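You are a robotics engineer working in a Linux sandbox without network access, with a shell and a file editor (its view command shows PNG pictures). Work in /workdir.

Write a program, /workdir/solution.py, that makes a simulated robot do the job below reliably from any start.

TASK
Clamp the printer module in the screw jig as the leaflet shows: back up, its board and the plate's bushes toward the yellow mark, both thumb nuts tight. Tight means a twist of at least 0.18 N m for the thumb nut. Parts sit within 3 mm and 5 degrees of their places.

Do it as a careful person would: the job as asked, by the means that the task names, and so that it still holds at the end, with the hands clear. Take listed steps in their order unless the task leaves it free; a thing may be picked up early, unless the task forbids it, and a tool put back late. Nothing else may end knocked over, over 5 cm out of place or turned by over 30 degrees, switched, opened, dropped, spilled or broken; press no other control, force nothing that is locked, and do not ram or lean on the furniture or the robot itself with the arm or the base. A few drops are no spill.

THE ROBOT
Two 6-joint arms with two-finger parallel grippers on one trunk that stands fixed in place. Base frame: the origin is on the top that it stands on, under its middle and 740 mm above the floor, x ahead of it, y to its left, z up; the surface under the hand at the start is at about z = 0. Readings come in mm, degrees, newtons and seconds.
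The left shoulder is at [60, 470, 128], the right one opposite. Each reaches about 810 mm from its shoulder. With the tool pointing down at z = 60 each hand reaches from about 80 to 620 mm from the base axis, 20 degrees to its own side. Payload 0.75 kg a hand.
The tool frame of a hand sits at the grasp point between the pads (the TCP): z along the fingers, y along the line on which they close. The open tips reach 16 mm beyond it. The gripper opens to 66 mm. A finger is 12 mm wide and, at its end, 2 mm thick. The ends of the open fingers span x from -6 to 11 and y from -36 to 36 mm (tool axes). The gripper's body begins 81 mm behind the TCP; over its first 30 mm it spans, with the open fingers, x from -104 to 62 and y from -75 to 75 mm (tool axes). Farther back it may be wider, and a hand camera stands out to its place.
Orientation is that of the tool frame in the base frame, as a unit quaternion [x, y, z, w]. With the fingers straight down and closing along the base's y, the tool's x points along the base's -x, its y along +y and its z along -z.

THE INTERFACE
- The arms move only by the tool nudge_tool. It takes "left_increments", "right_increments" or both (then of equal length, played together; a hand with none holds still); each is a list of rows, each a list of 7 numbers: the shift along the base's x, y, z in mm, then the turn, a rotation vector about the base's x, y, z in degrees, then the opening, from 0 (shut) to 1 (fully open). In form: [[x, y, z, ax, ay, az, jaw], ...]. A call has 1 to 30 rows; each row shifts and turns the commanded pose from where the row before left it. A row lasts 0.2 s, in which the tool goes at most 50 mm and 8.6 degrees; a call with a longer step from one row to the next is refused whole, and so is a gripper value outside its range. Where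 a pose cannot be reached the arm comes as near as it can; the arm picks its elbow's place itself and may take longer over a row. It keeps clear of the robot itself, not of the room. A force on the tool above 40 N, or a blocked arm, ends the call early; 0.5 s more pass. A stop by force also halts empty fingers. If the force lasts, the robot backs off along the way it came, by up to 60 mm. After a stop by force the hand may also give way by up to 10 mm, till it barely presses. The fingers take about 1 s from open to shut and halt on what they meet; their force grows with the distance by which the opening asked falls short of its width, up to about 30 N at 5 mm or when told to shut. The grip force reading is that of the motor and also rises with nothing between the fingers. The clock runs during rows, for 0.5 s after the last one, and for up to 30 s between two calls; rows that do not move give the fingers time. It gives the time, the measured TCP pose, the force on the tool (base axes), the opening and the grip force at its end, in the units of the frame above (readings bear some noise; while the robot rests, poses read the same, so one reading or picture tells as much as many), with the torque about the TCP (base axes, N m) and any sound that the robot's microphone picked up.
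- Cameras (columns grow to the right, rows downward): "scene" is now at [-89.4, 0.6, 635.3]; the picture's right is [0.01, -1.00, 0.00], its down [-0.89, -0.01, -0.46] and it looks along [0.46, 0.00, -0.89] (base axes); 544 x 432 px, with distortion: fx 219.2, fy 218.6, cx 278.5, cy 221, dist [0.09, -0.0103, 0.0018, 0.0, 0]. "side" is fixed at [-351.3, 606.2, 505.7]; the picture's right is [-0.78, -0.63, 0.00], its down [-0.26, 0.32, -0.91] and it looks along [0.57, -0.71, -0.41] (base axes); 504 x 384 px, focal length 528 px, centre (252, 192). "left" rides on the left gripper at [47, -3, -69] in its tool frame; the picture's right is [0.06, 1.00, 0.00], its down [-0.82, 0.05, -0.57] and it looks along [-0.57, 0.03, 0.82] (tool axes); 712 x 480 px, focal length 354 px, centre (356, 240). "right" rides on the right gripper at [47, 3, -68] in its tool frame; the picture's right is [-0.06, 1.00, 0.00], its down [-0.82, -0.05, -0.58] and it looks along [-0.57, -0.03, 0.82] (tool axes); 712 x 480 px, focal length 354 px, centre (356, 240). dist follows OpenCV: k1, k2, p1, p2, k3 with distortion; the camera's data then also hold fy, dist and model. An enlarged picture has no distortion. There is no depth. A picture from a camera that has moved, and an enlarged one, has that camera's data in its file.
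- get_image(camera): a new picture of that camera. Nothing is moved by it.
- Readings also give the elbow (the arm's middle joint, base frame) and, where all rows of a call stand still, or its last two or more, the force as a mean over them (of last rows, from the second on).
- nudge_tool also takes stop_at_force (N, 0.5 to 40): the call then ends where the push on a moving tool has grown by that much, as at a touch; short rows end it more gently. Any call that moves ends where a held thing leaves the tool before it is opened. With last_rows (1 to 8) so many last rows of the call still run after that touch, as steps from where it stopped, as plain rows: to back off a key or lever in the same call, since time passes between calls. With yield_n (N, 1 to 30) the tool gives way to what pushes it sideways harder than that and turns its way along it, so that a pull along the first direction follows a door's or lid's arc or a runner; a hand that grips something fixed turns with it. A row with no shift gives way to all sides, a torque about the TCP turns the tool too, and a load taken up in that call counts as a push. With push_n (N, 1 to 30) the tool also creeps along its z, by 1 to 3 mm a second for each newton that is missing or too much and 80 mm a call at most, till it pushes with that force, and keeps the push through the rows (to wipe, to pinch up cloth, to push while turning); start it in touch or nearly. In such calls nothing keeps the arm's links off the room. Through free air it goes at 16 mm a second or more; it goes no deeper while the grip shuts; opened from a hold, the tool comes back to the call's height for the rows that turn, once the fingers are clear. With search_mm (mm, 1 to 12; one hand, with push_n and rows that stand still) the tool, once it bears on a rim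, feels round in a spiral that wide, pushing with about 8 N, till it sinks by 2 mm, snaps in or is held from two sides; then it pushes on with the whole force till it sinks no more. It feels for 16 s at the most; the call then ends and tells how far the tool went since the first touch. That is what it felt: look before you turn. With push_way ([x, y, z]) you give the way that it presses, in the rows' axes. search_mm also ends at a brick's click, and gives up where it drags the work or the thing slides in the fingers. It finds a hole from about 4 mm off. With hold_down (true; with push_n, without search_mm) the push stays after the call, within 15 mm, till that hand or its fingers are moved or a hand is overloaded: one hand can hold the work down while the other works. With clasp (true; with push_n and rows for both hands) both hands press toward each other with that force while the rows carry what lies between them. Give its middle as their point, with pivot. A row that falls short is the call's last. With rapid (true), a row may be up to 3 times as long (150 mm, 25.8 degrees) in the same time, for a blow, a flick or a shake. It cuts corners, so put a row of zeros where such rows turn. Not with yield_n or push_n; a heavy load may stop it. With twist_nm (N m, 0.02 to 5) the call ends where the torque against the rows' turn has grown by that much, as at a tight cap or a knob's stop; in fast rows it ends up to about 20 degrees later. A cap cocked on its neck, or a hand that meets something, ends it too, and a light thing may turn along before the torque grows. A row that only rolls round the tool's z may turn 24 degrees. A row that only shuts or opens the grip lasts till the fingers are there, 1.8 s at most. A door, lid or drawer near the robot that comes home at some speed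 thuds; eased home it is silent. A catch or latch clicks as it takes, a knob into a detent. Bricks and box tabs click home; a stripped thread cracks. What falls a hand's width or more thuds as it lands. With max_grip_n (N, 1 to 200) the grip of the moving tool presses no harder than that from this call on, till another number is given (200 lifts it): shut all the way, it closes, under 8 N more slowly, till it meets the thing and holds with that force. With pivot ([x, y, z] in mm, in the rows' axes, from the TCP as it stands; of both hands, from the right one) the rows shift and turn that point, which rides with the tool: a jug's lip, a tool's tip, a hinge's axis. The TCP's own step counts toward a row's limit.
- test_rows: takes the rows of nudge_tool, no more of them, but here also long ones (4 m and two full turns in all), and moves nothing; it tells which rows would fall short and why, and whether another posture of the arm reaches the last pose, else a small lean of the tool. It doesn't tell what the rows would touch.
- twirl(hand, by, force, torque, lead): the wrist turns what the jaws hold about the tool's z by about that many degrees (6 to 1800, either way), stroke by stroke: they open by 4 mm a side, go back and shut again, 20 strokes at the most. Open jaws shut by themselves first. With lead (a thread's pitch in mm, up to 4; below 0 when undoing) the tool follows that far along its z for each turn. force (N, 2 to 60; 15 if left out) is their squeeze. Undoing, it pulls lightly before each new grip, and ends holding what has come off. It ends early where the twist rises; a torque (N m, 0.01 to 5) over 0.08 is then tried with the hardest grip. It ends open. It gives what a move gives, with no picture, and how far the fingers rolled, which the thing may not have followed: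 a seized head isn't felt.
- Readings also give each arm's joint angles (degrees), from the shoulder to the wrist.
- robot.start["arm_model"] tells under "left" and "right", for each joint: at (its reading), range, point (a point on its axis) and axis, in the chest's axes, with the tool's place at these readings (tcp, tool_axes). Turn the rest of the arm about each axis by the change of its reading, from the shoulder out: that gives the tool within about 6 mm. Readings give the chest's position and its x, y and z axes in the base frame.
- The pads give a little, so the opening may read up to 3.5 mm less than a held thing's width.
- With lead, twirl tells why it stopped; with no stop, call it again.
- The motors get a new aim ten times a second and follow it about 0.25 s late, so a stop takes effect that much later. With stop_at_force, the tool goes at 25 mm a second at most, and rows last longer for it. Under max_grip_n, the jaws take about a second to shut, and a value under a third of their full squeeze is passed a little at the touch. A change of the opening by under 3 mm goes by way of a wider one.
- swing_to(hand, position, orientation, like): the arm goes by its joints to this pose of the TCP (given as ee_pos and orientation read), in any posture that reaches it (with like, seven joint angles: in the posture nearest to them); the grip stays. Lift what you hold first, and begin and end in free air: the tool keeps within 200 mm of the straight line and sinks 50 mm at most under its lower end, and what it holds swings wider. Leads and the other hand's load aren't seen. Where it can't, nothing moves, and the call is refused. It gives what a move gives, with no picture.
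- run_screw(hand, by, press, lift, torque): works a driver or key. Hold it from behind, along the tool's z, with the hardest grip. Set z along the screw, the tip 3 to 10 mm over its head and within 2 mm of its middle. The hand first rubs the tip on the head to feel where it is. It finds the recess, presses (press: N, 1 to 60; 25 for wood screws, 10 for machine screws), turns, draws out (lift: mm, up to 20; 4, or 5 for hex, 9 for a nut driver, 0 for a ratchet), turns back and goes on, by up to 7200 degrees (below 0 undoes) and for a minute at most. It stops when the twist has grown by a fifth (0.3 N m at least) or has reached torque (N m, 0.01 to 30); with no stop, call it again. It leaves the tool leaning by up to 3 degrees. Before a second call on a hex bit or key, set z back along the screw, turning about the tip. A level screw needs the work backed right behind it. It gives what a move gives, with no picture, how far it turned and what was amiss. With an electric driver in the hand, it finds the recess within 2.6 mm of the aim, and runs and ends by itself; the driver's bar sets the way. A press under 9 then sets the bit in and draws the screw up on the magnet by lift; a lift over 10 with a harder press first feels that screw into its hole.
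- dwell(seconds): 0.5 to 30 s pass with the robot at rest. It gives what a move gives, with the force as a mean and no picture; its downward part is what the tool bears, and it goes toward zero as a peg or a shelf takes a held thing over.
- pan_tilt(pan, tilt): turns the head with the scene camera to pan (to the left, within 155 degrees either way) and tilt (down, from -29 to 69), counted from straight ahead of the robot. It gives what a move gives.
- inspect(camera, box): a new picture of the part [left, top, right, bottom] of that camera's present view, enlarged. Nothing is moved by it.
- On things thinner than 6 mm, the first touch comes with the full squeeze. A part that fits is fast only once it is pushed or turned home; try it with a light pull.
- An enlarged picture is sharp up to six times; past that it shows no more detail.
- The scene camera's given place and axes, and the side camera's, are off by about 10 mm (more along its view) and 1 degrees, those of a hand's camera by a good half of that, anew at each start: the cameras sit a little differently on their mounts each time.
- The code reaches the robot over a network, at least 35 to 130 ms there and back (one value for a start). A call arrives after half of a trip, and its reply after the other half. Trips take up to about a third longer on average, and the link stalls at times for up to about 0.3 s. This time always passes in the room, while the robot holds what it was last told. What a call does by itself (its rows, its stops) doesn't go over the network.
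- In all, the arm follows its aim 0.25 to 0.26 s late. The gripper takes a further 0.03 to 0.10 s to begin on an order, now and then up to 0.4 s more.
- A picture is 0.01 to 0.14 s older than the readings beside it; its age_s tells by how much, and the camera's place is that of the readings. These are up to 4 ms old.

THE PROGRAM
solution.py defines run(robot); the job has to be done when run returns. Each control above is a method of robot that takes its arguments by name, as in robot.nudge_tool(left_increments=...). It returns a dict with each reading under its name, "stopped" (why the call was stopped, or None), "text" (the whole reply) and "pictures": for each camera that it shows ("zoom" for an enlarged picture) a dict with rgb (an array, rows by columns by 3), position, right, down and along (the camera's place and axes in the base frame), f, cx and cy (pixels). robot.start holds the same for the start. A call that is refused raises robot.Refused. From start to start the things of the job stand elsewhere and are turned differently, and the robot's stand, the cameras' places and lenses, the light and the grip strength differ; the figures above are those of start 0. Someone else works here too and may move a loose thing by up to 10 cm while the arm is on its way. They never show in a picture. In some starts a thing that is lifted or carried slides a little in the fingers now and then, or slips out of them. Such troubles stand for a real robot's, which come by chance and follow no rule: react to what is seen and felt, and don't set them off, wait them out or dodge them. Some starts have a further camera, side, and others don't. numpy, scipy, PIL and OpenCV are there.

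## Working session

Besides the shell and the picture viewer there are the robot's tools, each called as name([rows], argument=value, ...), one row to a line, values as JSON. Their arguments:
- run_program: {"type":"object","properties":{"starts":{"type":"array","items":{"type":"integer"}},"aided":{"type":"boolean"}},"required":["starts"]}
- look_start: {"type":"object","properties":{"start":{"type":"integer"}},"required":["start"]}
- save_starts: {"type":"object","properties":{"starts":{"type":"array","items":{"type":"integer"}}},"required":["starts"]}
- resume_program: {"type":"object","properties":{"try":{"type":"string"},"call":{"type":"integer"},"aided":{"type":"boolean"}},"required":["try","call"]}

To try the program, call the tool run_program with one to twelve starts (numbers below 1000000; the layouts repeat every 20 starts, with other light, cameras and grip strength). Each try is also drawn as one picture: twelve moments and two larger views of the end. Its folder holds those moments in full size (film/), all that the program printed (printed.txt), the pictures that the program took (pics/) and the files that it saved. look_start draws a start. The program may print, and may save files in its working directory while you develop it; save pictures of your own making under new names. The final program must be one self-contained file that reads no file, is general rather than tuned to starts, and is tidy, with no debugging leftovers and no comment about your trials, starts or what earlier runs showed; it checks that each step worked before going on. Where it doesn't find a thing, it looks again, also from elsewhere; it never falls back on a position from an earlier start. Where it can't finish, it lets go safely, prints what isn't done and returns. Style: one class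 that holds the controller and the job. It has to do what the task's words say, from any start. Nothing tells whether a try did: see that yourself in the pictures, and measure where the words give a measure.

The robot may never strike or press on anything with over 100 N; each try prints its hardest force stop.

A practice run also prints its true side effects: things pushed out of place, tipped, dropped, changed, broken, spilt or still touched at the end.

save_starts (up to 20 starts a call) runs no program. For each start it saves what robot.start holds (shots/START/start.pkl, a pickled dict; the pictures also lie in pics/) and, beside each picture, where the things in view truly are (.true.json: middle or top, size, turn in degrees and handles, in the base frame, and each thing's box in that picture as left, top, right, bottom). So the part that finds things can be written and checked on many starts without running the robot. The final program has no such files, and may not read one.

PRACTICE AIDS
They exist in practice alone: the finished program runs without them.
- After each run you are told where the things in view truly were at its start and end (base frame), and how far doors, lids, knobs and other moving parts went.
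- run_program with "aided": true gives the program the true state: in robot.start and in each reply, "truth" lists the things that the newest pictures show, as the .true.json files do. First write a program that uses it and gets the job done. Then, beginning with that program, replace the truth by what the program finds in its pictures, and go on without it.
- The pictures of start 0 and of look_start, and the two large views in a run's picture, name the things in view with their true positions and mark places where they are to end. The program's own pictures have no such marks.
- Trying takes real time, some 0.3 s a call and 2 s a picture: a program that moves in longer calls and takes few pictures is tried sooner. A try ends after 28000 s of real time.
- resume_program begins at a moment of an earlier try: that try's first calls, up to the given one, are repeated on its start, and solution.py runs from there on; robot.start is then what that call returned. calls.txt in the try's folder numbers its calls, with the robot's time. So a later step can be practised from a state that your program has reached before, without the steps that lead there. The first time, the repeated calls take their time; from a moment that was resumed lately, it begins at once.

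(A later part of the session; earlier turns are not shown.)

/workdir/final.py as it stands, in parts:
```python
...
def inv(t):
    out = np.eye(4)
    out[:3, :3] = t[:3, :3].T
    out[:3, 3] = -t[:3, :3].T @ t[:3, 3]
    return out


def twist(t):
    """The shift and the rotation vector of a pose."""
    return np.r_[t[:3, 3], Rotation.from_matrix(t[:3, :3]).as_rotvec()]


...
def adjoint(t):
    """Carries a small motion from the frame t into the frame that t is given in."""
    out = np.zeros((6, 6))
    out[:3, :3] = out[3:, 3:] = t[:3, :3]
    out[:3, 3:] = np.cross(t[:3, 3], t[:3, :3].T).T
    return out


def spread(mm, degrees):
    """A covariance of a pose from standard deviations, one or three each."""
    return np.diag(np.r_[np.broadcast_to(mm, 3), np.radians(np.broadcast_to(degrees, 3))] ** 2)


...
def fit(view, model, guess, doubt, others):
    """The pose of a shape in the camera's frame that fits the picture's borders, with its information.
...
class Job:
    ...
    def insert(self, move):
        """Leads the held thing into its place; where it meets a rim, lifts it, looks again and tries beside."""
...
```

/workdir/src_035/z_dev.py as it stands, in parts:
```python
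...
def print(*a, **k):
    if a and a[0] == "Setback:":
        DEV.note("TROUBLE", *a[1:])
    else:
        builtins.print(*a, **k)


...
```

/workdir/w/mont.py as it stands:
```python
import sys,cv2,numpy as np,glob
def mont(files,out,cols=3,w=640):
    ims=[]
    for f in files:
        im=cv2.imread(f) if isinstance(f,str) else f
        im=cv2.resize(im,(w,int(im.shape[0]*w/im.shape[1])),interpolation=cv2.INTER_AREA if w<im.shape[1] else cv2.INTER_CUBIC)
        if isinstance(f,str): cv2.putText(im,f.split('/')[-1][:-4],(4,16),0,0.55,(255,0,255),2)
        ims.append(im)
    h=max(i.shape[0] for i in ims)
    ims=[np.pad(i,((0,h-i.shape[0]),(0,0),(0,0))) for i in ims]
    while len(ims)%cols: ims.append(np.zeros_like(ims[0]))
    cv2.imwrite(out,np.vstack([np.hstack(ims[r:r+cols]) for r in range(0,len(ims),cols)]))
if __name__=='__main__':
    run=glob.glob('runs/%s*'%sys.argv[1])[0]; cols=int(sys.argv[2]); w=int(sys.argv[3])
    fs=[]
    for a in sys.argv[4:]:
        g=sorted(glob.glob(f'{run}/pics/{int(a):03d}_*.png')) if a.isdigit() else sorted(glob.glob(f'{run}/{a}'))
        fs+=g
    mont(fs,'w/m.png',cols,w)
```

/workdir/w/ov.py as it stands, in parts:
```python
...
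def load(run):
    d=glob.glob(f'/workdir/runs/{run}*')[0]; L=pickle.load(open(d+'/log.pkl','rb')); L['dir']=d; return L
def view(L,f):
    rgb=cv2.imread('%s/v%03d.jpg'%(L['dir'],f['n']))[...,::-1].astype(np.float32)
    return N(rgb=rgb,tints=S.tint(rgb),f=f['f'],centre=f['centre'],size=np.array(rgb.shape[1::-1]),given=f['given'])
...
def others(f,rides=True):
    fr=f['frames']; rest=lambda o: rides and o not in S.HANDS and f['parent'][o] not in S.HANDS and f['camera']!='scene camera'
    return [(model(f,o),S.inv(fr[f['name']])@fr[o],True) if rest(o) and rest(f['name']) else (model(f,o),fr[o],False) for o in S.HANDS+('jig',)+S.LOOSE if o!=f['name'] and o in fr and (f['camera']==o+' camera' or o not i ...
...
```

View /workdir/w/m.png

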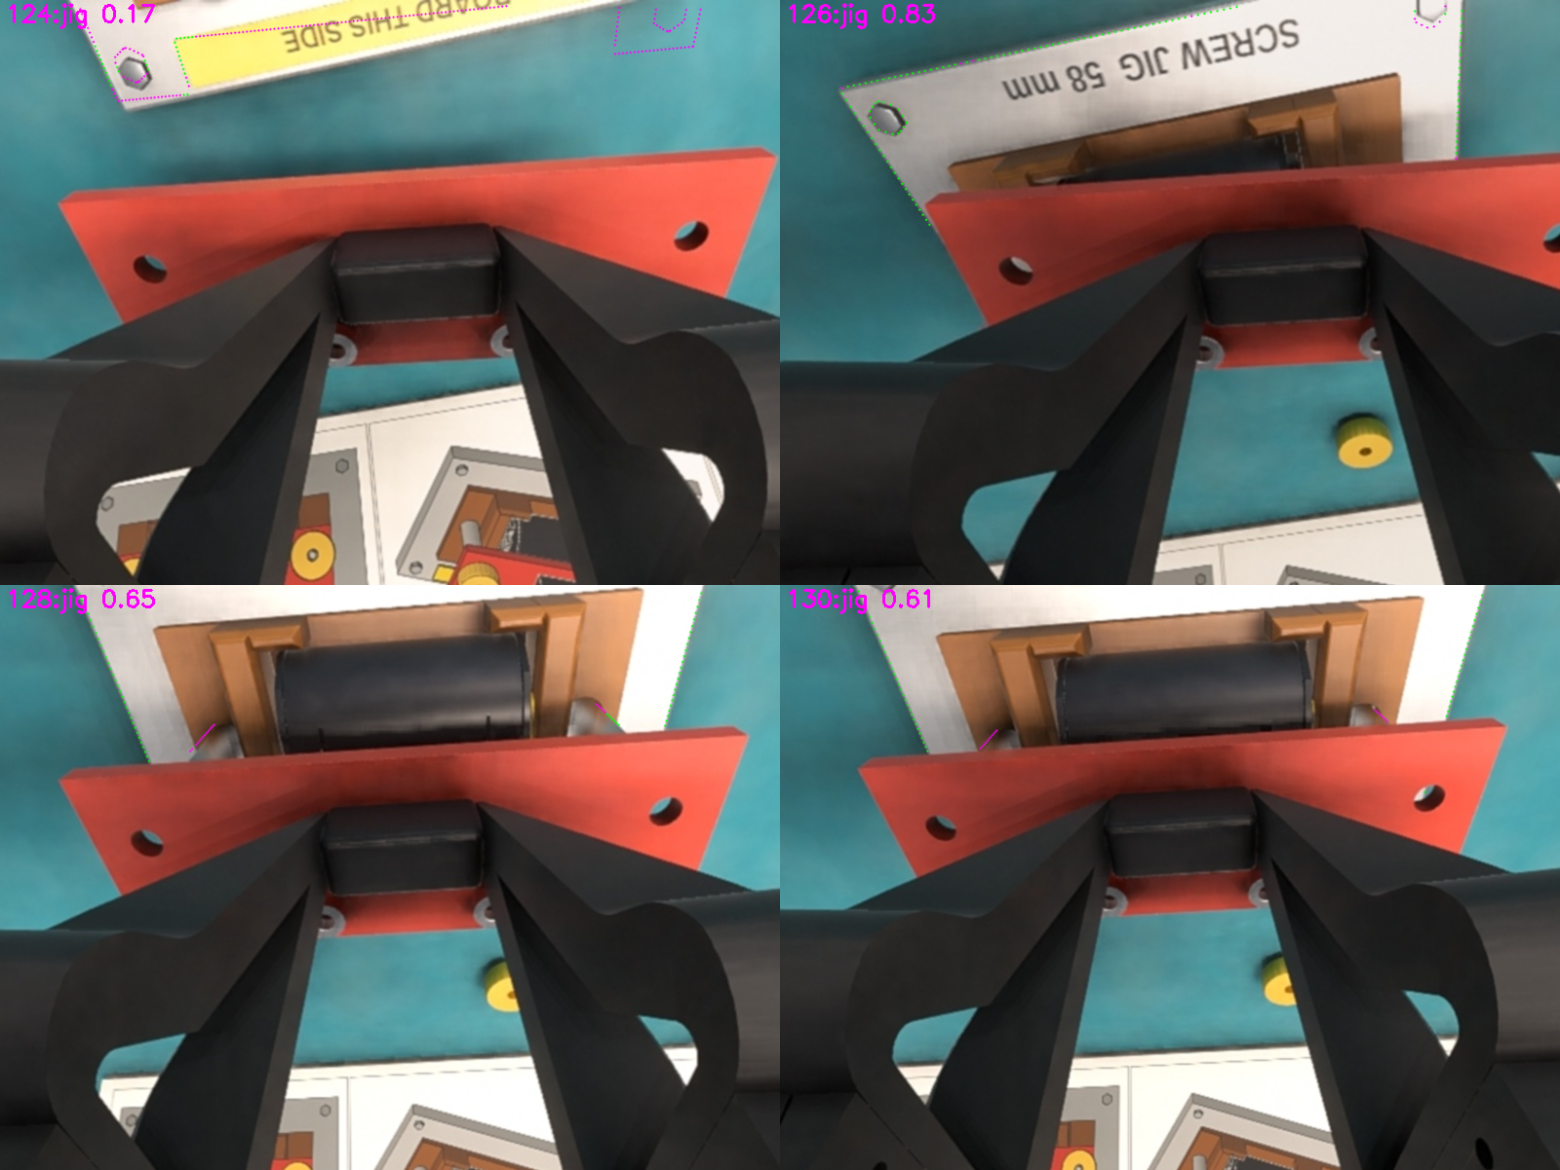

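```bash
cd /workdir && cat > w/jf.py <<'EOF'
import sys,glob,os; os.environ['OMP_NUM_THREADS']=os.environ['OPENBLAS_NUM_THREADS']='1'
sys.path.insert(0,'w'); sys.path.insert(0,'.')
from ov import *
from multiprocessing import Pool
cv2.setNumThreads(1); np.set_printoptions(precision=1,suppress=True,linewidth=200)
DEG=np.array([1,1,1,57.3,57.3,57.3])
def one(d):
    L=pickle.load(open(d+'/log.pkl','rb')); L['dir']=d; out=[]; k=0; last=None
    for f in L['fits']:
        if f['camera']=='scene camera': continue
        held=[o for o,p in f['parent'].items() if p in S.HANDS and o in S.LOOSE]
        if not held: k=0
        if f['name']=='jig' and held:
            k+=1; s=f['seen']; extra=''
            if k<=2 and not s.good:
                v=view(L,f); r=S.fit(v,S.JIG,f['guess'],f['doubt']*2+S.spread(4,3),others(f))
                extra='%s %d %s k%d sup %.2f n %d sd %s -> %.2f n %d %s'%(d[5:],f['n'],held[0],k,s.support,s.count,np.sqrt(np.diag(f['doubt']))*DEG,r.support,r.count,S.twist(S.inv(f['guess'])@r.at)*DEG)
            out.append((held[0].split()[0],k,s.support,s.count,s.good,extra))
    return out
with Pool(2) as p: R=sum(p.map(one,sorted(d for a in sys.argv[1:] for d in glob.glob('runs/'+a) if os.path.exists(d+'/log.pkl'))),[])
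for name in ('nest','module','plate','nut'):
    for k in (1,2,3,4):
        r=[x for x in R if x[0]==name and x[1]==k]
        print(name,k,len(r),'bad',sum(not x[4] for x in r),'sup pct',(100*np.percentile([x[2] for x in r],[0,5,25,50])).round(),'n',np.percentile([x[3] for x in r],[0,5,25,50]))
for x in R:
    if x[5]: print(x[5])
EOF
python3 w/jf.py '026*' '027*' '032*' '033*' '034*' '036*'
```

```text
nest 1 62 bad 7 sup pct [ 0. 40. 85. 96.] n [ 0.   8.2 30.  36.5]
nest 2 62 bad 1 sup pct [ 0. 72. 88. 94.] n [  0.   78.   98.  112.5]
nest 3 62 bad 53 sup pct [0. 0. 0. 0.] n [0. 0. 0. 0.]
nest 4 62 bad 3 sup pct [  0.  69.  98. 100.] n [ 0.  39.2 53.  59. ]
module 1 70 bad 0 sup pct [69. 77. 88. 95.] n [ 45.   57.2  78.8 114. ]
module 2 70 bad 0 sup pct [59. 75. 88. 92.] n [ 24.   39.5  81.5 102.5]
module 3 70 bad 21 sup pct [ 0.  0. 80. 99.] n [ 0.   0.  12.5 38.5]
module 4 70 bad 0 sup pct [83. 91. 96. 97.] n [ 63.   77.8 115.5 155. ]
plate 1 61 bad 3 sup pct [ 0. 71. 84. 88.] n [  0.  53. 173. 228.]
plate 2 61 bad 1 sup pct [41. 79. 83. 86.] n [  9.  44. 149. 160.]
plate 3 61 bad 5 sup pct [ 0.  0. 75. 83.] n [ 0.  0. 50. 69.]
plate 4 61 bad 1 sup pct [ 0. 67. 74. 83.] n [ 0. 36. 53. 62.]
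nut 1 116 bad 0 sup pct [60. 76. 86. 91.] n [ 76.  101.  121.8 155. ]
nut 2 115 bad 0 sup pct [80. 85. 90. 93.] n [ 41.   92.4 165.5 207. ]
nut 3 115 bad 0 sup pct [62. 74. 86. 89.] n [ 72.   81.7  89.  146. ]
nut 4 115 bad 0 sup pct [60. 71. 84. 89.] n [ 58.  80.  96. 148.]
026_start117 39 nest k1 sup 0.00 n 0 sd [4.3 5.6 5.  0.7 0.8 0.7] -> 0.00 n 0 [ 0. -0.  0. -0. -0. -0.]
026_start119 125 plate k1 sup 0.29 n 10 sd [5.5 5.6 4.5 0.7 1.  0.8] -> 0.00 n 0 [  6.3   0.9 -12.7   4.1   1.2  -0.1]
026_start119 127 plate k2 sup 0.41 n 9 sd [5.7 5.4 4.9 0.7 1.  0.9] -> 0.82 n 14 [ 4.4  3.6 -2.5  0.6 -0.9 -0.8]
026_start157 40 nest k1 sup 0.40 n 12 sd [4.6 6.2 5.5 0.8 0.9 0.8] -> 0.33 n 7 [-0.6 -5.6 -1.7 -0.2  0.3  0.9]
026_start166 134 plate k1 sup 0.00 n 0 sd [3.4 3.9 3.4 0.6 0.7 0.6] -> 0.00 n 0 [0. 0. 0. 0. 0. 0.]
027_start167 41 nest k1 sup 0.47 n 8 sd [4.  4.7 4.  0.7 0.7 0.7] -> 0.93 n 13 [ 1.  -5.7 -1.4 -0.3  0.1  0.3]
027_start172 40 nest k1 sup 0.22 n 8 sd [3.4 5.2 4.4 0.7 0.8 0.7] -> 0.00 n 0 [ 0.8 10.3  4.5 -0.2  7.6  0.6]
032_start344 42 nest k1 sup 0.40 n 12 sd [4.2 5.3 5.2 0.7 0.8 0.7] -> 1.00 n 35 [-5.1  3.1 -0.7  0.1 -0.3 -0. ]
033_start1001 44 nest k2 sup 0.00 n 0 sd [2.5 3.3 4.6 0.6 0.6 0.6] -> 0.00 n 0 [ 3.   1.2  9.9  2.5 -2.8 -0.6]
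033_start1009 43 nest k1 sup 0.55 n 18 sd [4.5 3.7 4.1 0.7 0.7 0.7] -> 0.83 n 57 [-9.3  0.9 -4.3 -1.3  1.5  0.2]
036_start2013 124 plate k1 sup 0.17 n 36 sd [6.1 6.9 6.7 0.9 1.1 2.1] -> 0.27 n 55 [ 3.6 -2.9 -0.2 -0.6 -0.4  1.6]
036_start2017 39 nest k1 sup 0.00 n 0 sd [4.2 5.8 5.  0.7 0.8 0.7] -> 0.08 n 1 [ 0.6 -3.4 -1.  -0.2  0.   0.4]
```

```bash
cd /workdir && cat > w/jn.py <<'EOF'
import sys,glob,os; os.environ['OMP_NUM_THREADS']=os.environ['OPENBLAS_NUM_THREADS']='1'
sys.path.insert(0,'w'); sys.path.insert(0,'.')
from ov import *
from multiprocessing import Pool
cv2.setNumThreads(1); np.set_printoptions(precision=2,suppress=True,linewidth=200)
DEG=np.array([1,1,1,57.3,57.3,57.3])
def one(d):
    L=pickle.load(open(d+'/log.pkl','rb')); L['dir']=d; out=[]; k=0
    for f in L['fits']:
        if f['camera']=='scene camera': continue
        held=[o for o,p in f['parent'].items() if p in S.HANDS and o in S.LOOSE]
        if not held: k=0
        if f['name']=='jig' and held:
            k+=1; D=f['doubt']; vague=np.sqrt(D[0,0]+D[1,1]+D[5,5]*58**2); r=None
            if held[0] in ('plate','module') and k<=4:
                g=dict(f); g['name']='nest'; rel=S.inv(f['frames']['jig'])@f['frames']['nest']; A=S.adjoint(S.inv(rel))
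                guess=(f['seen'].at if f['seen'].good else f['guess'])@rel
                s=S.fit(view(L,f),S.NEST,guess,A@D@A.T*(0.1 if f['seen'].good else 1)+S.spread(.8,.6),others(g))
                r=(s.support,s.count,*(A.T@S.twist(S.inv(guess)@s.at)*DEG)[[0,1,2,5]]) if s.count else (0,0,0,0,0,0)
            out.append((held[0].split()[0],k,vague,r,d[5:],f['n']))
    return out
with Pool(2) as p: R=sum(p.map(one,sorted(d for a in sys.argv[1:] for d in glob.glob('runs/'+a) if os.path.exists(d+'/log.pkl'))),[])
for name in ('nest','module','plate','nut'):
    for k in (1,2,3,4,5):
        r=[x for x in R if x[0]==name and x[1]==k]
        if not r: continue
        print(name,k,len(r),'vague',np.percentile([x[2] for x in r],[5,50,90,97,100]))
        if r[0][3]:
            a=np.array([x[3] for x in r]); ok=(a[:,0]>.55)&(a[:,1]>=16)
            print('    nest sup',np.percentile(a[:,0],[0,5,25,50]),'n',np.percentile(a[:,1],[0,5,25,50]),'ok',ok.mean().round(2),'shift mean',a[ok,2:].mean(0),'sd',a[ok,2:].std(0))
print(sorted([(round(x[2],1),x[0],x[4],x[5]) for x in R if x[1]==3],reverse=True)[:10])
EOF
python3 w/jn.py '026*' '027*' '032*' '033*' '034*' '036*'
```

```text
nest 1 62 vague [4.4  6.11 7.7  8.46 8.53]
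nest 2 62 vague [2.71 3.06 5.68 7.47 8.01]
nest 3 62 vague [1.81 1.94 2.16 2.45 4.41]
nest 4 62 vague [1.86 2.36 2.53 2.8  4.72]
nest 5 11 vague [1.11 1.46 2.23 2.52 2.64]
module 1 70 vague [3.63 5.42 5.99 6.38 8.73]
    nest sup [0.47 0.73 0.85 0.88] n [24.  33.4 59.  63. ] ok 0.99 shift mean [ 0.04 -0.04 -0.13 -0.49] sd [0.28 0.36 0.35 8.98]
module 2 70 vague [2.6  3.13 3.35 3.49 3.89]
    nest sup [0.   0.   0.87 0.96] n [ 0.  0. 43. 60.] ok 0.84 shift mean [ 0.11 -0.07 -0.15 -2.37] sd [0.29 0.24 0.22 6.04]
module 3 70 vague [1.73 2.45 2.73 2.81 2.93]
    nest sup [0.   0.   0.   0.77] n [ 0.   0.   0.  12.5] ok 0.43 shift mean [-0.03  0.12 -0.02 -2.03] sd [0.08 0.23 0.22 5.61]
module 4 70 vague [1.75 1.99 3.03 3.29 3.35]
    nest sup [0.   0.   0.49 0.91] n [ 0.   0.  10.  17.5] ok 0.53 shift mean [-0.03  0.18 -0.23 -0.59] sd [0.07 0.18 0.34 6.04]
module 5 6 vague [0.73 0.98 1.58 1.96 2.12]
plate 1 61 vague [3.92 5.66 6.82 7.56 9.4 ]
    nest sup [0.   0.   0.92 0.97] n [ 0.  0. 36. 99.] ok 0.87 shift mean [ 0.18  0.33  0.01 -4.82] sd [ 0.22  0.39  0.3  11.57]
plate 2 61 vague [2.59 3.05 3.22 6.16 9.11]
    nest sup [0.   0.   0.96 0.99] n [ 0.  0. 61. 87.] ok 0.87 shift mean [-0.05  0.08 -0.07 -2.09] sd [ 0.23  0.37  0.23 10.11]
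plate 3 61 vague [1.7  1.79 1.95 2.68 8.05]
    nest sup [0.   0.88 0.97 0.98] n [  0.  16.  74. 112.] ok 0.95 shift mean [-0.03 -0.03 -0.12 -2.41] sd [0.28 0.38 0.35 6.49]
plate 4 61 vague [0.89 1.12 1.6  2.85 7.97]
    nest sup [0.   0.91 0.97 0.99] n [  0.  38.  82. 122.] ok 0.97 shift mean [-0.02  0.03 -0.12 -1.89] sd [0.21 0.38 0.31 6.67]
plate 5 8 vague [0.8  1.19 3.06 3.07 3.08]
nut 1 116 vague [4.26 5.2  5.93 6.78 7.43]
nut 2 115 vague [2.18 2.53 3.05 3.16 3.25]
nut 3 115 vague [1.65 1.79 2.51 2.58 2.68]
nut 4 115 vague [1.   1.08 1.22 1.31 1.34]
nut 5 4 vague [0.57 0.63 2.76 3.39 3.65]
[(np.float64(8.0), 'plate', '026_start119', 129), (np.float64(4.4), 'nest', '033_start1001', 46), (np.float64(2.9), 'module', '026_start174', 112), (np.float64(2.8), 'plate', '026_start166', 138), (np.float64(2.8), 'nest', '026_start157', 45), (np.float64(2.8), 'module', '034_start1014', 133), (np.float64(2.8), 'module', '033_start1004', 85), (np.float64(2.8), 'module', '033_start1001', 112), (np.float64(2.8), 'module', '027_start174', 91), (np.float64(2.8), 'module', '027_start164', 93)]
```

```bash
cd /workdir; ls; cat build.sh; wc -l src/*.py final.py final_035.py solution.py; diff final.py final_035.py && echo same
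```

```text
build.sh
final.py
final_035.py
pics
runs
shots
solution.py
src
src_013
src_016
src_017
src_022
src_027
src_033
src_035
start0
w
#!/bin/sh
cd /workdir
cat src/a_vis.py src/b_things.py src/c_job.py > final.py
if [ "$1" = final ]; then cp final.py solution.py; else cat final.py src/z_dev.py $1 > solution.py; fi
python3 -c "import solution"
   396 src/a_vis.py
     2 src/aim.py
   193 src/b_things.py
   916 src/c_job.py
     8 src/state.py
    18 src/x1.py
    51 src/x2.py
    63 src/x3.py
    14 src/x4.py
    53 src/x5.py
    28 src/x6.py
   164 src/z_dev.py
  1505 final.py
  1505 final_035.py
  1669 solution.py
  6585 total
same
```

```bash
cd /workdir; cat src/c_job.py
```

```text
# ---------------------------------------------------------------- the controller and the job

HANDS = ("left", "right")
NUTS = ("nut 1", "nut 2")
LOOSE = ("nest", "module", "plate") + NUTS
FRAMES = HANDS + ("head", "left camera", "right camera", "scene camera", "jig", "leaflet") + LOOSE
SLOT = {name: slice(6 * n, 6 * n + 6) for n, name in enumerate(FRAMES)}
PARK = {"left": pose((340, 370, 236)) @ DOWN, "right": pose((340, -370, 236)) @ DOWN}
TRAVEL = 112.0      # height of the TCP that clears the jig with a thing in hand
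STROKE = 150.0      # how far the hand rolls to either side when it turns a nut, in degrees
TIGHT = 0.22        # the twist that a nut has to bear, in N m
PITCH = 1.0         # of the studs' thread
RELAY = 4.0         # the cost of a move above which the part is first put down elsewhere
TIPPING = 82.0      # by how many degrees a hand can tip a toppled nut in one move
MAST_ROOM = 215.0   # how far from the mast the hand keeps on a long way
ELBOW_ROOM = 492.0  # how far to the side an elbow can always go
ON_TABLE = spread((8, 8, 0.2), (0.1, 0.1, 6))
SHIFTED = spread(4, 6)
SLID = spread((2, 0.3, 2.5), (2.5, 5, 1.5))     # in the tool's axes, about the pads

# By how many degrees friction and sag keep each joint's aim off it after it has turned down, and up.
LAGS = np.array([[-0.12, -0.47, -0.85, -0.17, -0.25, -0.15], [0.12, -0.12, 0.1, 0.17, 0.25, 0.15]])
SHOULDER_LAG = 0.0042       # more degrees for each mm of reach, when it lifts


def kind_of(name):
    return KINDS[name.split()[0]]


class Job:
    """Keeps one estimate of where the hands, the cameras and the things are, and does the job with it.

    Each frame hangs on a parent by a pose; a hand's unknowns are the errors of its joint readings.
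    Every picture corrects them all, by their joint covariance."""

    def __init__(self, robot):
        self.robot, self.reply = robot, robot.start
        self.parent, self.within, self.done, self.tight = {}, {}, {}, set()
        self.tries, self.strains, self.failed = dict.fromkeys(LOOSE, 0), {}, []
        self.doubt = np.zeros((6 * len(FRAMES), 6 * len(FRAMES)))
        self.arms = {hand: self.new_arm(hand) for hand in HANDS}
        self.overview = self.masks = self.move = None
        self.gains = white_balance(robot.start["pictures"]["scene"]["rgb"])
        self.put("head", None, np.eye(4), spread(0, 0))
        self.put("scene camera", "head", np.eye(4), spread((9, 9, 15), 0.8))
        for hand, arm in self.arms.items():
            self.put(hand + " camera", hand, arm.mount, spread((3.5, 3.5, 7), 0.4))
            self.loosen(hand, np.diag(np.radians([2.5] * 6) ** 2))

    def new_arm(self, hand):
        start = self.robot.start
        model, chest = start["arm_model"][hand], np.array(start["chest position"])
        axes, tool = np.array(model["axis"])[JOINTS], pose(model["tcp"] + chest)
        tool[:3, :3] = Rotation.from_matrix(np.transpose(model["tool_axes"])).as_matrix()
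        lens = prepare(start["pictures"][hand])
        arm = SimpleNamespace(points=np.array(model["point"])[JOINTS] + chest, tool=tool,
                              axes=axes / np.linalg.norm(axes, axis=1)[:, None], rest=np.radians(model["at"])[JOINTS],
                              limits=np.radians(model["range"])[JOINTS], offsets=np.zeros(6), habit=np.zeros((2, 6)),
                              opening=66.0, width=start[hand + "_grip_width"], lens=lens, aim_known=False,
                              calibrated=False, drags=[], room=ELBOW_ROOM, mount=inv(self.reading(hand)) @ lens.given)
        arm.angles = arm.aim = solve(arm, self.reading(hand), arm.rest)
        arm.sense = np.sign(chain(arm, arm.angles)[1][5, 5])
        return arm

    # ------------------------------------------------------------ the estimate

    def locate(self, name):
        """A frame's pose in the base frame, and how it moves with the unknowns."""
        slope = np.zeros((6, len(self.doubt)))
        if name is None:
            return np.eye(4), slope
        if name in HANDS:
            arm = self.arms[name]
            at, slope[:, SLOT[name]] = chain(arm, arm.angles + arm.offsets)
            return at, slope
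        at, slope = self.locate(self.parent[name])
        slope = adjoint(inv(self.within[name])) @ slope
        slope[:, SLOT[name]] += np.eye(6)
        return at @ self.within[name], slope

    def between(self, frame, name):
        """The pose of name in frame, and how it moves with the unknowns."""
        (first, first_slope), (second, second_slope) = self.locate(frame), self.locate(name)
        at = inv(first) @ second
        return at, second_slope - adjoint(inv(at)) @ first_slope

    def where(self, name, frame=None):
        return self.between(frame, name)[0]

    def toppled(self, name):
        return self.where(name)[2, 2] < 0.6

    def on_jig(self, name):
        return np.linalg.norm(self.where(name, "jig")[:2, 3]) < 80

    def loosen(self, name, doubt):
        self.doubt[SLOT[name], SLOT[name]] += doubt

    def put(self, name, parent, at, doubt):
        """Forgets what was known of a frame and sets it anew."""
        self.parent[name], self.within[name] = parent, at
        self.doubt[SLOT[name]] = self.doubt[:, SLOT[name]] = 0
        self.loosen(name, doubt)

    def forget(self, name):
        self.parent.pop(name, None)
        self.within.pop(name, None)

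    def hang(self, name, parent, doubt):
        """From now on a thing moves with this parent; the change may have shifted it by the doubt."""
        change = np.eye(len(self.doubt))
        at, change[SLOT[name]] = self.between(parent, name)
        self.parent[name], self.within[name] = parent, at
        self.doubt = change @ self.doubt @ change.T
        self.loosen(name, doubt)

    def expect(self, frame, name):
        """Where name should be seen in frame, the doubt about that, and the gain for what is seen."""
        at, slope = self.between(frame, name)
        doubt = slope @ self.doubt @ slope.T + spread(0.15, 0.12)
        return at, doubt, self.doubt @ slope.T @ np.linalg.inv(doubt), slope

    def learn(self, frame, name, seen):
        """Takes in a fit of name in frame."""
        guess, doubt, gain, slope = self.expect(frame, name)
        shift = slope @ gain @ np.linalg.solve(np.linalg.inv(doubt) + seen.info, seen.pull)
        for _ in range(3):
            at, _, step_gain, _ = self.expect(frame, name)
            step = step_gain @ twist(inv(at) @ guess @ pose(shift[:3], shift[3:]))
            for hand, arm in self.arms.items():
                arm.offsets = arm.offsets + step[SLOT[hand]]
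            for other in self.within:
                self.within[other] = self.within[other] @ pose(step[SLOT[other]][:3], step[SLOT[other]][3:])
        _, doubt, gain, _ = self.expect(frame, name)
        self.doubt -= gain @ (doubt - np.linalg.inv(np.linalg.inv(doubt) + seen.info)) @ gain.T
        self.doubt = (self.doubt + self.doubt.T) / 2

    # ------------------------------------------------------------ seeing

    def model(self, name):
        if name in HANDS:
            return fingers(self.arms[name].width)
        if name in NUTS and not self.toppled(name):
            return UPRIGHT_NUT
        return LEAFLET if name == "leaflet" else kind_of(name).model

    def picture(self, camera, part=None):
        """A new view from a camera, or of a part of its picture, enlarged."""
        if part is None:
            picture = self.robot.get_image(camera=camera)["pictures"][camera]
        else:
            picture = self.robot.inspect(camera=camera, box=[int(edge) for edge in part])["pictures"]["zoom"]
        view = prepare(picture, self.gains if camera == "scene" else 1)
        view.camera = camera + " camera"
        if camera == "scene":
            self.within["head"] = view.given
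        return view

    def examine(self, view, name, slack=0):
        """The fit of a thing in a view, near where it is expected; slack is a further doubt about its pose."""
        guess, doubt = self.expect(view.camera, name)[:2]
        doubt = doubt + spread(0.6, 0.5) + slack
        near = [other for other in HANDS + ("jig",) + LOOSE if other != name and (
            view.camera == other + " camera"
            or other in self.within and np.linalg.norm(self.where(other, name)[:3, 3]) < 200)]
        resting = [other for other in self.within if self.parent[other] not in HANDS and view.camera != "scene camera"]
        frames = {other: name if name in resting and other in resting else view.camera for other in near}
        others = [(self.model(other), self.where(other, frame), frame == name) for other, frame in frames.items()]
        seen = fit(view, self.model(name), guess, doubt, others)
        miss = twist(inv(guess) @ seen.at)
        seen.surprise = np.sqrt(miss @ np.linalg.solve(doubt, miss))
        seen.good = seen.support > 0.55 and seen.count >= 16 and seen.surprise < 7
        return seen

    def sight(self, view, name):
        """Whether the view shows a thing about where it is expected; if so, the estimate takes it in."""
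        seen = self.examine(view, name)
        if seen.good:
            self.learn(view.camera, name, seen)
        return seen.good

    def follow_up(self, view, name, slack=SHIFTED):
        """Whether the view shows a thing where it is expected or, if that fits clearly better, within the slack."""
        seen = self.examine(view, name)
        shifted = seen if seen.good and seen.support > 0.92 else self.examine(view, name, slack)
        if shifted.good and shifted.support > seen.good * seen.support + 0.06:
            self.loosen(name, slack)
            seen = shifted
        if seen.good:
            self.learn(view.camera, name, seen)
        return seen.good

    def close_view(self, point):
        """An enlarged view from the head of what is round a point."""
        x, y = project(self.overview, apply(self.where(None, "scene camera"), point))
        half = np.array([1.26, 1]) * 125 * self.overview.f / np.linalg.norm(point - self.where("head")[:3, 3])
        x, y = np.clip((x, y), half, self.overview.size - half)
        return self.picture("scene", (x - half[0], y - half[1], x + half[0], y + half[1]))

    def resting(self, name, view, spot):
        """The likeliest poses of a thing that rests at a spot, each with its doubt; a nut may rest on the plate."""
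        camera, model, found = self.where("scene camera"), kind_of(name).model, []
        for attitudes in ([np.eye(4), DOWN], ON_RIM) if name in NUTS else (UPRIGHT,):
            found += matches(view, camera, model, spot, attitudes, 0)[:4]
            for floor in (PLATE_TOP, HANDLE_TOP) if name in NUTS and "plate" in self.done else ():
                found += [at for at in matches(view, camera, model, spot, attitudes, floor)[:4]
                          if gap_to(PLATE, apply(self.where(None, "plate") @ at, model.corners)) < 2]
        turns = [adjoint(pose(turn=twist(at)[3:])) for at in found]
        return [(at, turn.T @ ON_TABLE @ turn) for at, turn in zip(found, turns)]

    def tumbled(self, name, view, spot):
        """The likeliest poses of a thing that lies anyhow at a spot, each with its doubt."""
        camera, model, found = self.where("scene camera"), kind_of(name).model, []
        at_jig = np.all(np.abs(apply(self.where(None, "jig"), spot)[:2]) < 125)
        for floor in (8, PLATE_TOP if "plate" in self.done else 40) if at_jig else (0,):
            for attitudes in TIPPED if name in NUTS else (TUMBLED,):
                for at in matches(view, camera, model, spot, attitudes, floor)[:2 if name in NUTS else 10]:
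                    eye = np.r_[(inv(at) @ camera)[:3, 3], 0, 0, 0]
                    found.append((at, spread(4, 9) + np.outer(eye, eye) * (0.025 if at_jig else 0.008) ** 2))
        return found

    def find(self, name, last):
        """Finds a thing among the patches of its colour in the overview, or round where it last was."""
        kind, views = kind_of(name), {}
        twins = [self.where(other, "scene camera") for other in self.within if name in NUTS and other in NUTS]
        spots = [(x, y, 10) for x, y, _ in patches(self.masks, kind.colour, kind.size)] + last
        best = SimpleNamespace(rating=0.55, guess=None)
        for tumbled in (False, True) if "jig" in self.within else (False,):
            for spot in spots:
                if best.rating > 0.78:
                    break
                if spot not in views:
                    views[spot] = self.close_view(np.array(spot))
                for guess, doubt in (self.tumbled if tumbled else self.resting)(name, views[spot], np.array(spot)):
                    self.put(name, None, guess, doubt)
                    seen = self.examine(views[spot], name)
                    rating = seen.support - tumbled * (0.08 + 0.02 * (1 - guess[2, 2]))
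                    if seen.good and seen.count > 24 and rating > best.rating and not any(
                            in_line(twin, seen.at) for twin in twins):
                        best = SimpleNamespace(rating=rating, guess=guess, doubt=doubt, seen=seen)
        if best.guess is None:
            self.forget(name)
            return False
        self.put(name, None, best.guess, best.doubt)
        self.learn("scene camera", name, best.seen)
        return True

    def look_round(self, pan=0, tilt=60):
        """With the hands out of the way, takes an overview of the table."""
        for hand in HANDS:
            self.park(hand)
        self.call("pan_tilt", pan=pan, tilt=tilt)
        self.overview = self.picture("scene")
        self.masks = table_colours(self.overview, self.where("scene camera"))
        for x, y, turn in patches(self.masks, "white", (20, 400), front=True)[:1]:
            self.put("leaflet", None, level(x, y, 0, turn), spread(0, 0))
        for arm in self.arms.values() if pan == 0 else ():
            edge = mat_edge(self.overview, self.where("scene camera"), np.sign(arm.points[1, 1]))
            arm.room = max(ELBOW_ROOM, edge - 115)

    def survey(self):
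        """Finds the jig and the parts that are not yet in it, from other angles if need be."""
        names = ["jig"] * ("jig" not in self.within) + [name for name in LOOSE if name not in self.done]
        last = {name: [tuple(self.where(name)[:3, 3] * (1, 1, 0))] if name in self.within else [] for name in names}
        for name in names:
            self.forget(name)
        for pan, tilt in ((0, 60), (25, 55), (-25, 55), (0, 69)):
            self.look_round(pan, tilt)
            names = [name for name in names if not self.find(name, last[name])]
            if not names:
                break

    def calibrate(self, hand):
        """Learns from the look of the fingers how the hand's camera really sits."""
        arm = self.arms[hand]
        for opening in (20, 66):
            self.grip(hand, opening)
            arm.calibrated |= self.sight(self.picture(hand), hand)

    # ------------------------------------------------------------ moving
< truncated lines 283-613 >
    def check_hold(self, move, view):
        """Makes sure that the thing is still in the hand; the estimate follows it if it has slid."""
        self.loosen(move.name, spread(0.3, 0.4))
        pads = adjoint(self.where(move.hand, move.name) @ pose(TIP * 0.6))
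        slacks = pads @ SLID @ pads.T, SHIFTED
        if not (self.holds(move) and any(self.follow_up(view, move.name, slack) for slack in slacks)):
            raise RuntimeError(f"the {move.name} is not in the hand as it should be")

    def look_down(self, move):
        """A look at the held thing and the jig; the nest hides the jig but for a stud that shows in its hole."""
        view = self.picture(move.hand)
        self.check_hold(move, view)
        self.sight(view, "jig")
        if "plate" in self.done:
            self.sight(view, "plate")
        if move.name == "nest" and self.height(move) < STUD_TOP - BED:
            near = np.array([np.copysign(STUD, self.where(move.hand, "jig")[0, 3]), 0, STUD_TOP])
            seen = stud_top(view, self.where("jig", view.camera), near)
            if seen.good:
                self.learn(view.camera, "jig", seen)

    def over(self, move, up=0.0, across=(0, 0)):
        """The tool's pose that brings the held thing above its place."""
        return raised(self.where(move.frame) @ move.place @ self.where(move.hand, move.name), up, across)

    def height(self, move):
        return self.where(move.name, move.frame)[2, 3] - move.place[2, 3]

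    def lookouts(self, move, up):
        """Two shifts from above a thing's place from which the camera best sees the jig past the held thing."""
        hand, camera, rated = move.hand, move.hand + " camera", []
        others = ([(self.model(other), self.where(other, camera), False) for other in (hand, move.name)]
                  + [(self.model(other), self.where(other, "jig"), True) for other in self.done])
        for across in [(reach * np.cos(a), reach * np.sin(a)) for reach in (40, 80) for a in np.arange(8) * np.pi / 4]:
            at = self.over(move, up, across)
            if self.posture(hand, at) is not None and self.clearance(at, 66, move.name) > 8:
                jig = inv(at @ self.where(camera, hand)) @ self.where("jig")
                vague = max(vagueness(self.arms[hand].lens, jig @ level(5 * s, 5 * s, 0), others) for s in SIDES)
                rated.append((vague, across))
        last = [across for _, across in sorted(rated, key=lambda entry: entry[0] + np.hypot(*entry[1]) / 130)][:1]
        return [across for _, across in sorted(rated) if np.hypot(*np.subtract(across, last[0])) > 60][:1] + last

    def approach(self, move):
        """Brings the held thing over its place in the jig, by way of looks from around it."""
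        up = max(STUD_TOP + 16 - move.place[2, 3], 26)
        for n, across in enumerate(self.lookouts(move, up) + [(0, 0)]):
            (self.go if n else self.travel)(move.hand, self.feasible(move.hand, self.over(move, up, across)), 4)
            self.look_down(move)

    def trim(self, move, up, shift):
        """Turns the wrist's joints till the shoulder alone will bring the held thing to this height over its place."""
        last, share = np.zeros(3), np.ones(3)
        for _ in range(8):
            at, slope = self.between(move.frame, move.name)
            miss = twist(inv(at) @ raised(move.place, up, shift)) * (1, 1, 1, 1, 1, move.name not in NUTS)
            turn = np.linalg.solve(slope[[0, 1, 2, 5], SLOT[move.hand]][:, [1, 3, 4, 5]], miss[[0, 1, 2, 5]])[1:]
            turn *= np.abs(turn) > np.radians((0.11, 0.1, 0.25))
            if not turn.any():
                break
            last, share = turn, np.where(turn * last < 0, share / 2, share)
            self.jog(move.hand, np.r_[0, 0, 0, share * turn])

    def dip(self, move, by):
        """Lowers the held thing a little by the shoulder alone, or lifts it."""
        at, slope = self.locate(move.name)
        self.jog(move.hand, np.eye(6)[1] * by / -(at[2, :3] @ slope[:3, SLOT[move.hand]])[1])

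    def lower(self, move, up, push=1.0):
        """Lowers the held thing to this height. Whether it got there before the shoulder's aim led by push degrees."""
        arm = self.arms[move.hand]
        for _ in range(14):
            gap, aside = self.height(move) - up, (self.where(move.name, move.frame) - move.place)[:2, 3]
            strain = (arm.aim - arm.angles - self.lags(move.hand, arm.angles)[1])[1]
            if gap < 0.5 or strain > np.radians(push) or np.hypot(*aside) > 6:
                break
            self.dip(move, min(gap + 0.5, 4))
        return gap < 0.5

    def seat(self, move):
        """Lowers the held thing straight till it bears on its place; the module would skid if pressed into the nest."""
        height = self.height(move)
        for up in np.linspace(height, 2, int(height / 8) + 2)[1:] if height > 4 else ():
            if self.step(move.hand, self.over(move, up), 8, free=False)[2] < -5:
                break
        self.lower(move, 1.6 if move.frame and move.name == "module" else -5)

    def slide_in(self, move):
        """Lowers the held thing past the rim and on to its place. Whether it got there."""
        if not self.lower(move, kind_of(move.name).entry - 3.5):
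            return False
        self.seat(move)
        return self.height(move) < 3

    def catch_thread(self, move):
        """Sets the held nut on its stud and turns it. Whether it then holds against a light pull."""
        self.lower(move, kind_of(move.name).entry + 2)
        self.lower(move, kind_of(move.name).entry - 3.5, push=0.3)
        self.roll(move.hand, STROKE, 12, twist_nm=TIGHT)
        height = self.height(move)
        self.dip(move, -7)
        return self.holds(move) and self.height(move) < height + 2.5

    def insert(self, move):
        """Leads the held thing into its place; where it meets a rim, lifts it, looks again and tries beside."""
        entry = kind_of(move.name).entry
        for shift in [(0, 0)] * 3 + [(0.8 * np.cos(a), 0.8 * np.sin(a)) for a in np.arange(4) * 2.4]:
            for _ in range(3):
                self.go(move.hand, self.over(move, entry + 5), 1.6, 3, 15)
                self.look_down(move)
                if np.linalg.norm(self.left_to(move.hand, self.over(move))[[0, 1, 3, 4]]) < 2.5:
                    break
            if self.where(move.hand, move.name)[:3, 2] @ move.grasp[:3, 2] < np.cos(np.radians(11)):
                raise RuntimeError(f"the {move.name} has turned too far in the fingers")
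            self.trim(move, entry, shift)
            if (self.catch_thread if move.name in NUTS else self.slide_in)(move):
                return
            self.ease(move.hand)
        raise RuntimeError(f"the {move.name} does not go into its place")

    def stroke(self, move):
        """Takes a nut on its stud afresh and turns it on. Whether it has come tight."""
        hand, name = move.hand, move.name
        self.grip(hand, 41)
        self.roll(hand, -STROKE, 20, twist_nm=TIGHT)
        for up in (0,) if self.arms[hand].aim_known else (TRAVEL - move.place[2, 3] - 22, 20, 0):
            view = self.picture(hand)
            for other in ("jig", "plate", name):
                self.sight(view, other)
            at = self.where(hand, "jig")
            turn = np.degrees(np.arctan2(-at[1, 0], -at[0, 0]))
            target = level(*move.place[:2, 3], move.place[2, 3] + max(self.height(move), 0) + 22 + up, turn) @ DOWN
            self.go(hand, self.feasible(hand, self.where("jig") @ target), 2 + up / 5, 3, 10)
        self.ease(hand)
        self.grip(hand, 0)
        if not self.holds(move):
            del self.done[name]
            raise RuntimeError(f"the {name} is not on its stud")
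        start = self.wound(hand)
        stopped = not self.roll(hand, STROKE, 12, twist_nm=TIGHT)
        self.within[name] = raised(self.within[name], PITCH * (start - self.wound(hand)) / 360)
        self.loosen(name, spread((0, 0, 0.3), 0))
        if not stopped:
            self.arms[hand].drags.append(self.twisting(hand))
        tight = stopped and self.height(move) < 2 and self.bears_twist(move)
        self.ease(hand)
        return tight

    def twisting(self, hand):
        """The torque with which the hand turns clockwise, its own friction included."""
        return -self.reading(hand)[:3, 2] @ self.reply[hand + "_torque"]

    def bears_twist(self, move):
        """Whether the held nut stands up to a slow further turn, beyond the drag felt while it ran free."""
        for _ in range(4):
            self.roll(move.hand, self.wound(move.hand) + 5, 3)
            if self.twisting(move.hand) > TIGHT + np.mean(self.arms[move.hand].drags or [0.1]):
                return True
        return False

    def tighten(self, move):
        """Runs a nut that is on its thread down, stroke by stroke, till it is tight."""
        for _ in range(12):
            if self.stroke(move):
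                self.tight.add(move.name)
                break
        self.grip(move.hand, kind_of(move.name).opening)
        self.rise(move.hand)
        if move.name not in self.tight:
            raise RuntimeError(f"the {move.name} does not come tight")

    def release(self, move):
        """Eases off, opens and draws the hand up."""
        self.ease(move.hand)
        self.hang(move.name, move.frame, spread(0.7, 0.7))
        self.grip(move.hand, kind_of(move.name).opening)
        self.rise(move.hand)

    def set_down(self, move):
        """Puts the held thing on the table."""
        self.travel(move.hand, self.feasible(move.hand, self.over(move, 25)))
        self.seat(move)
        self.release(move)

    def accept(self, name):
        """Whether a part sits well within the allowance of a place of its own; if so, it counts as done."""
        allowed = min(1.4 + 0.4 * self.tries[name], 2.8)
        for place in kind_of(name).places if name not in NUTS else ():
            off = twist(inv(place) @ self.where(name, "jig"))
            if np.hypot(*off[:2]) < allowed and off[2] < 2.8 and np.degrees(np.linalg.norm(off[3:])) < 1.6 * allowed:
                self.hang(name, "jig", spread(0, 0))
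                self.done[name] = place
        return name in self.done

    def install(self, move):
        """Puts the held part in its place in the jig, and looks at how it sits."""
        hand, name = move.hand, move.name
        self.approach(move)
        self.insert(move)
        self.release(move)
        self.tries[name] += 1
        view = self.picture(hand)
        self.sight(view, "jig")
        self.loosen(name, spread((1.5, 1.5, 1), (1, 1, 2)))
        if not self.follow_up(view, name):
            raise RuntimeError(f"the {name} is not to be seen in its place")
        self.accept(name)

    def screw_on(self, move):
        """Starts the held nut on its stud, with the wrist wound back, and tightens it."""
        arm = self.arms[move.hand]
        wound = arm.sense * np.degrees(solve(arm, self.over(move), arm.rest)[5])
        move.place = move.place @ level(0, 0, 0, wound + 100)
        self.approach(move)
        self.insert(move)
        self.ease(move.hand)
        height = kind_of(move.name).entry - 1.7
        self.put(move.name, "jig", raised(move.place, height), spread((0.2, 0.2, 0.5), 0.3))
        self.done[move.name] = move.place
        self.tighten(move)

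    # ------------------------------------------------------------ the job

    def let_go(self):
        """After a setback: puts a held thing down on the table, and frees the hand."""
        move = self.move
        if move is None:
            return
        if self.parent.get(move.name) == move.hand and self.holds(move):
            self.rise(move.hand)
            grasp, self.strains = self.where(move.hand, move.name), {}
            flat = abs(move.origin[2, 3]) < 3 and move.origin[2, 2] > 0.998
            move.frame, move.place = None, move.origin if flat else min(
                self.spots(move.name) + [move.origin], key=lambda at: self.strain(move.hand, at @ grasp, 66, move.name))
            self.set_down(move)
        else:
            self.ease(move.hand)
            self.grip(move.hand, kind_of(move.name).opening)
            self.rise(move.hand)

    def advance(self):
        """Does the next step of the job."""
        if any(name in self.done and name not in self.tight for name in NUTS):
            move = self.move
            at = self.where("jig") @ move.place @ move.grasp
            self.travel(move.hand, self.feasible(move.hand, raised(at, TRAVEL - at[2, 3])), 6)
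            self.arms[move.hand].aim_known = False
            self.tighten(move)
            return
        move = self.next_move()
        self.look_over(move)
        if self.accept(move.name):
            self.rise(move.hand)
            return
        self.pick(move)
        if move.frame is None:
            self.set_down(move)
            self.survey()
        elif move.name in NUTS:
            self.screw_on(move)
        else:
            self.install(move)

    def review(self):
        """With the hands clear, looks over the jig. Gives what is not done."""
        undone = [f"the {name} is not in the jig" for name in LOOSE if name not in self.done]
        undone += [f"the {name} is not tight" for name in NUTS if name in self.done and name not in self.tight]
        try:
            self.let_go()
            self.look_round()
        except (RuntimeError, self.robot.Refused) as trouble:
            return undone + [f"the hands may not be clear: {trouble}"]
        if self.done:
            view = self.close_view(apply(self.where("jig"), (0, 0, 30)))
            self.sight(view, "jig")
            showing = [name for name in self.done if name != "module" or "plate" not in self.done]
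            undone += [f"the {name} is not to be seen in its place" for name in showing if not self.sight(view, name)]
        return undone

    def work(self):
        """Does step after step; after a setback it frees the hand, looks round again and goes on."""
        setbacks, upset = 0, True
        for _ in range(40):
            if len(self.tight) == len(NUTS) or setbacks == 12:
                break
            try:
                if upset:
                    self.let_go()
                    self.survey()
                for hand in [hand for hand in HANDS if not self.arms[hand].calibrated]:
                    self.calibrate(hand)
                self.advance()
                upset = False
            except (RuntimeError, self.robot.Refused) as trouble:
                print("Setback:", trouble)
                setbacks, upset = setbacks + 1, True
                self.failed += [self.move] if self.move else []
        undone = self.review()
        print("Not done: " + "; ".join(undone) if undone else "The module is clamped and both nuts are tight.")


def run(robot):
    Job(robot).work()
```

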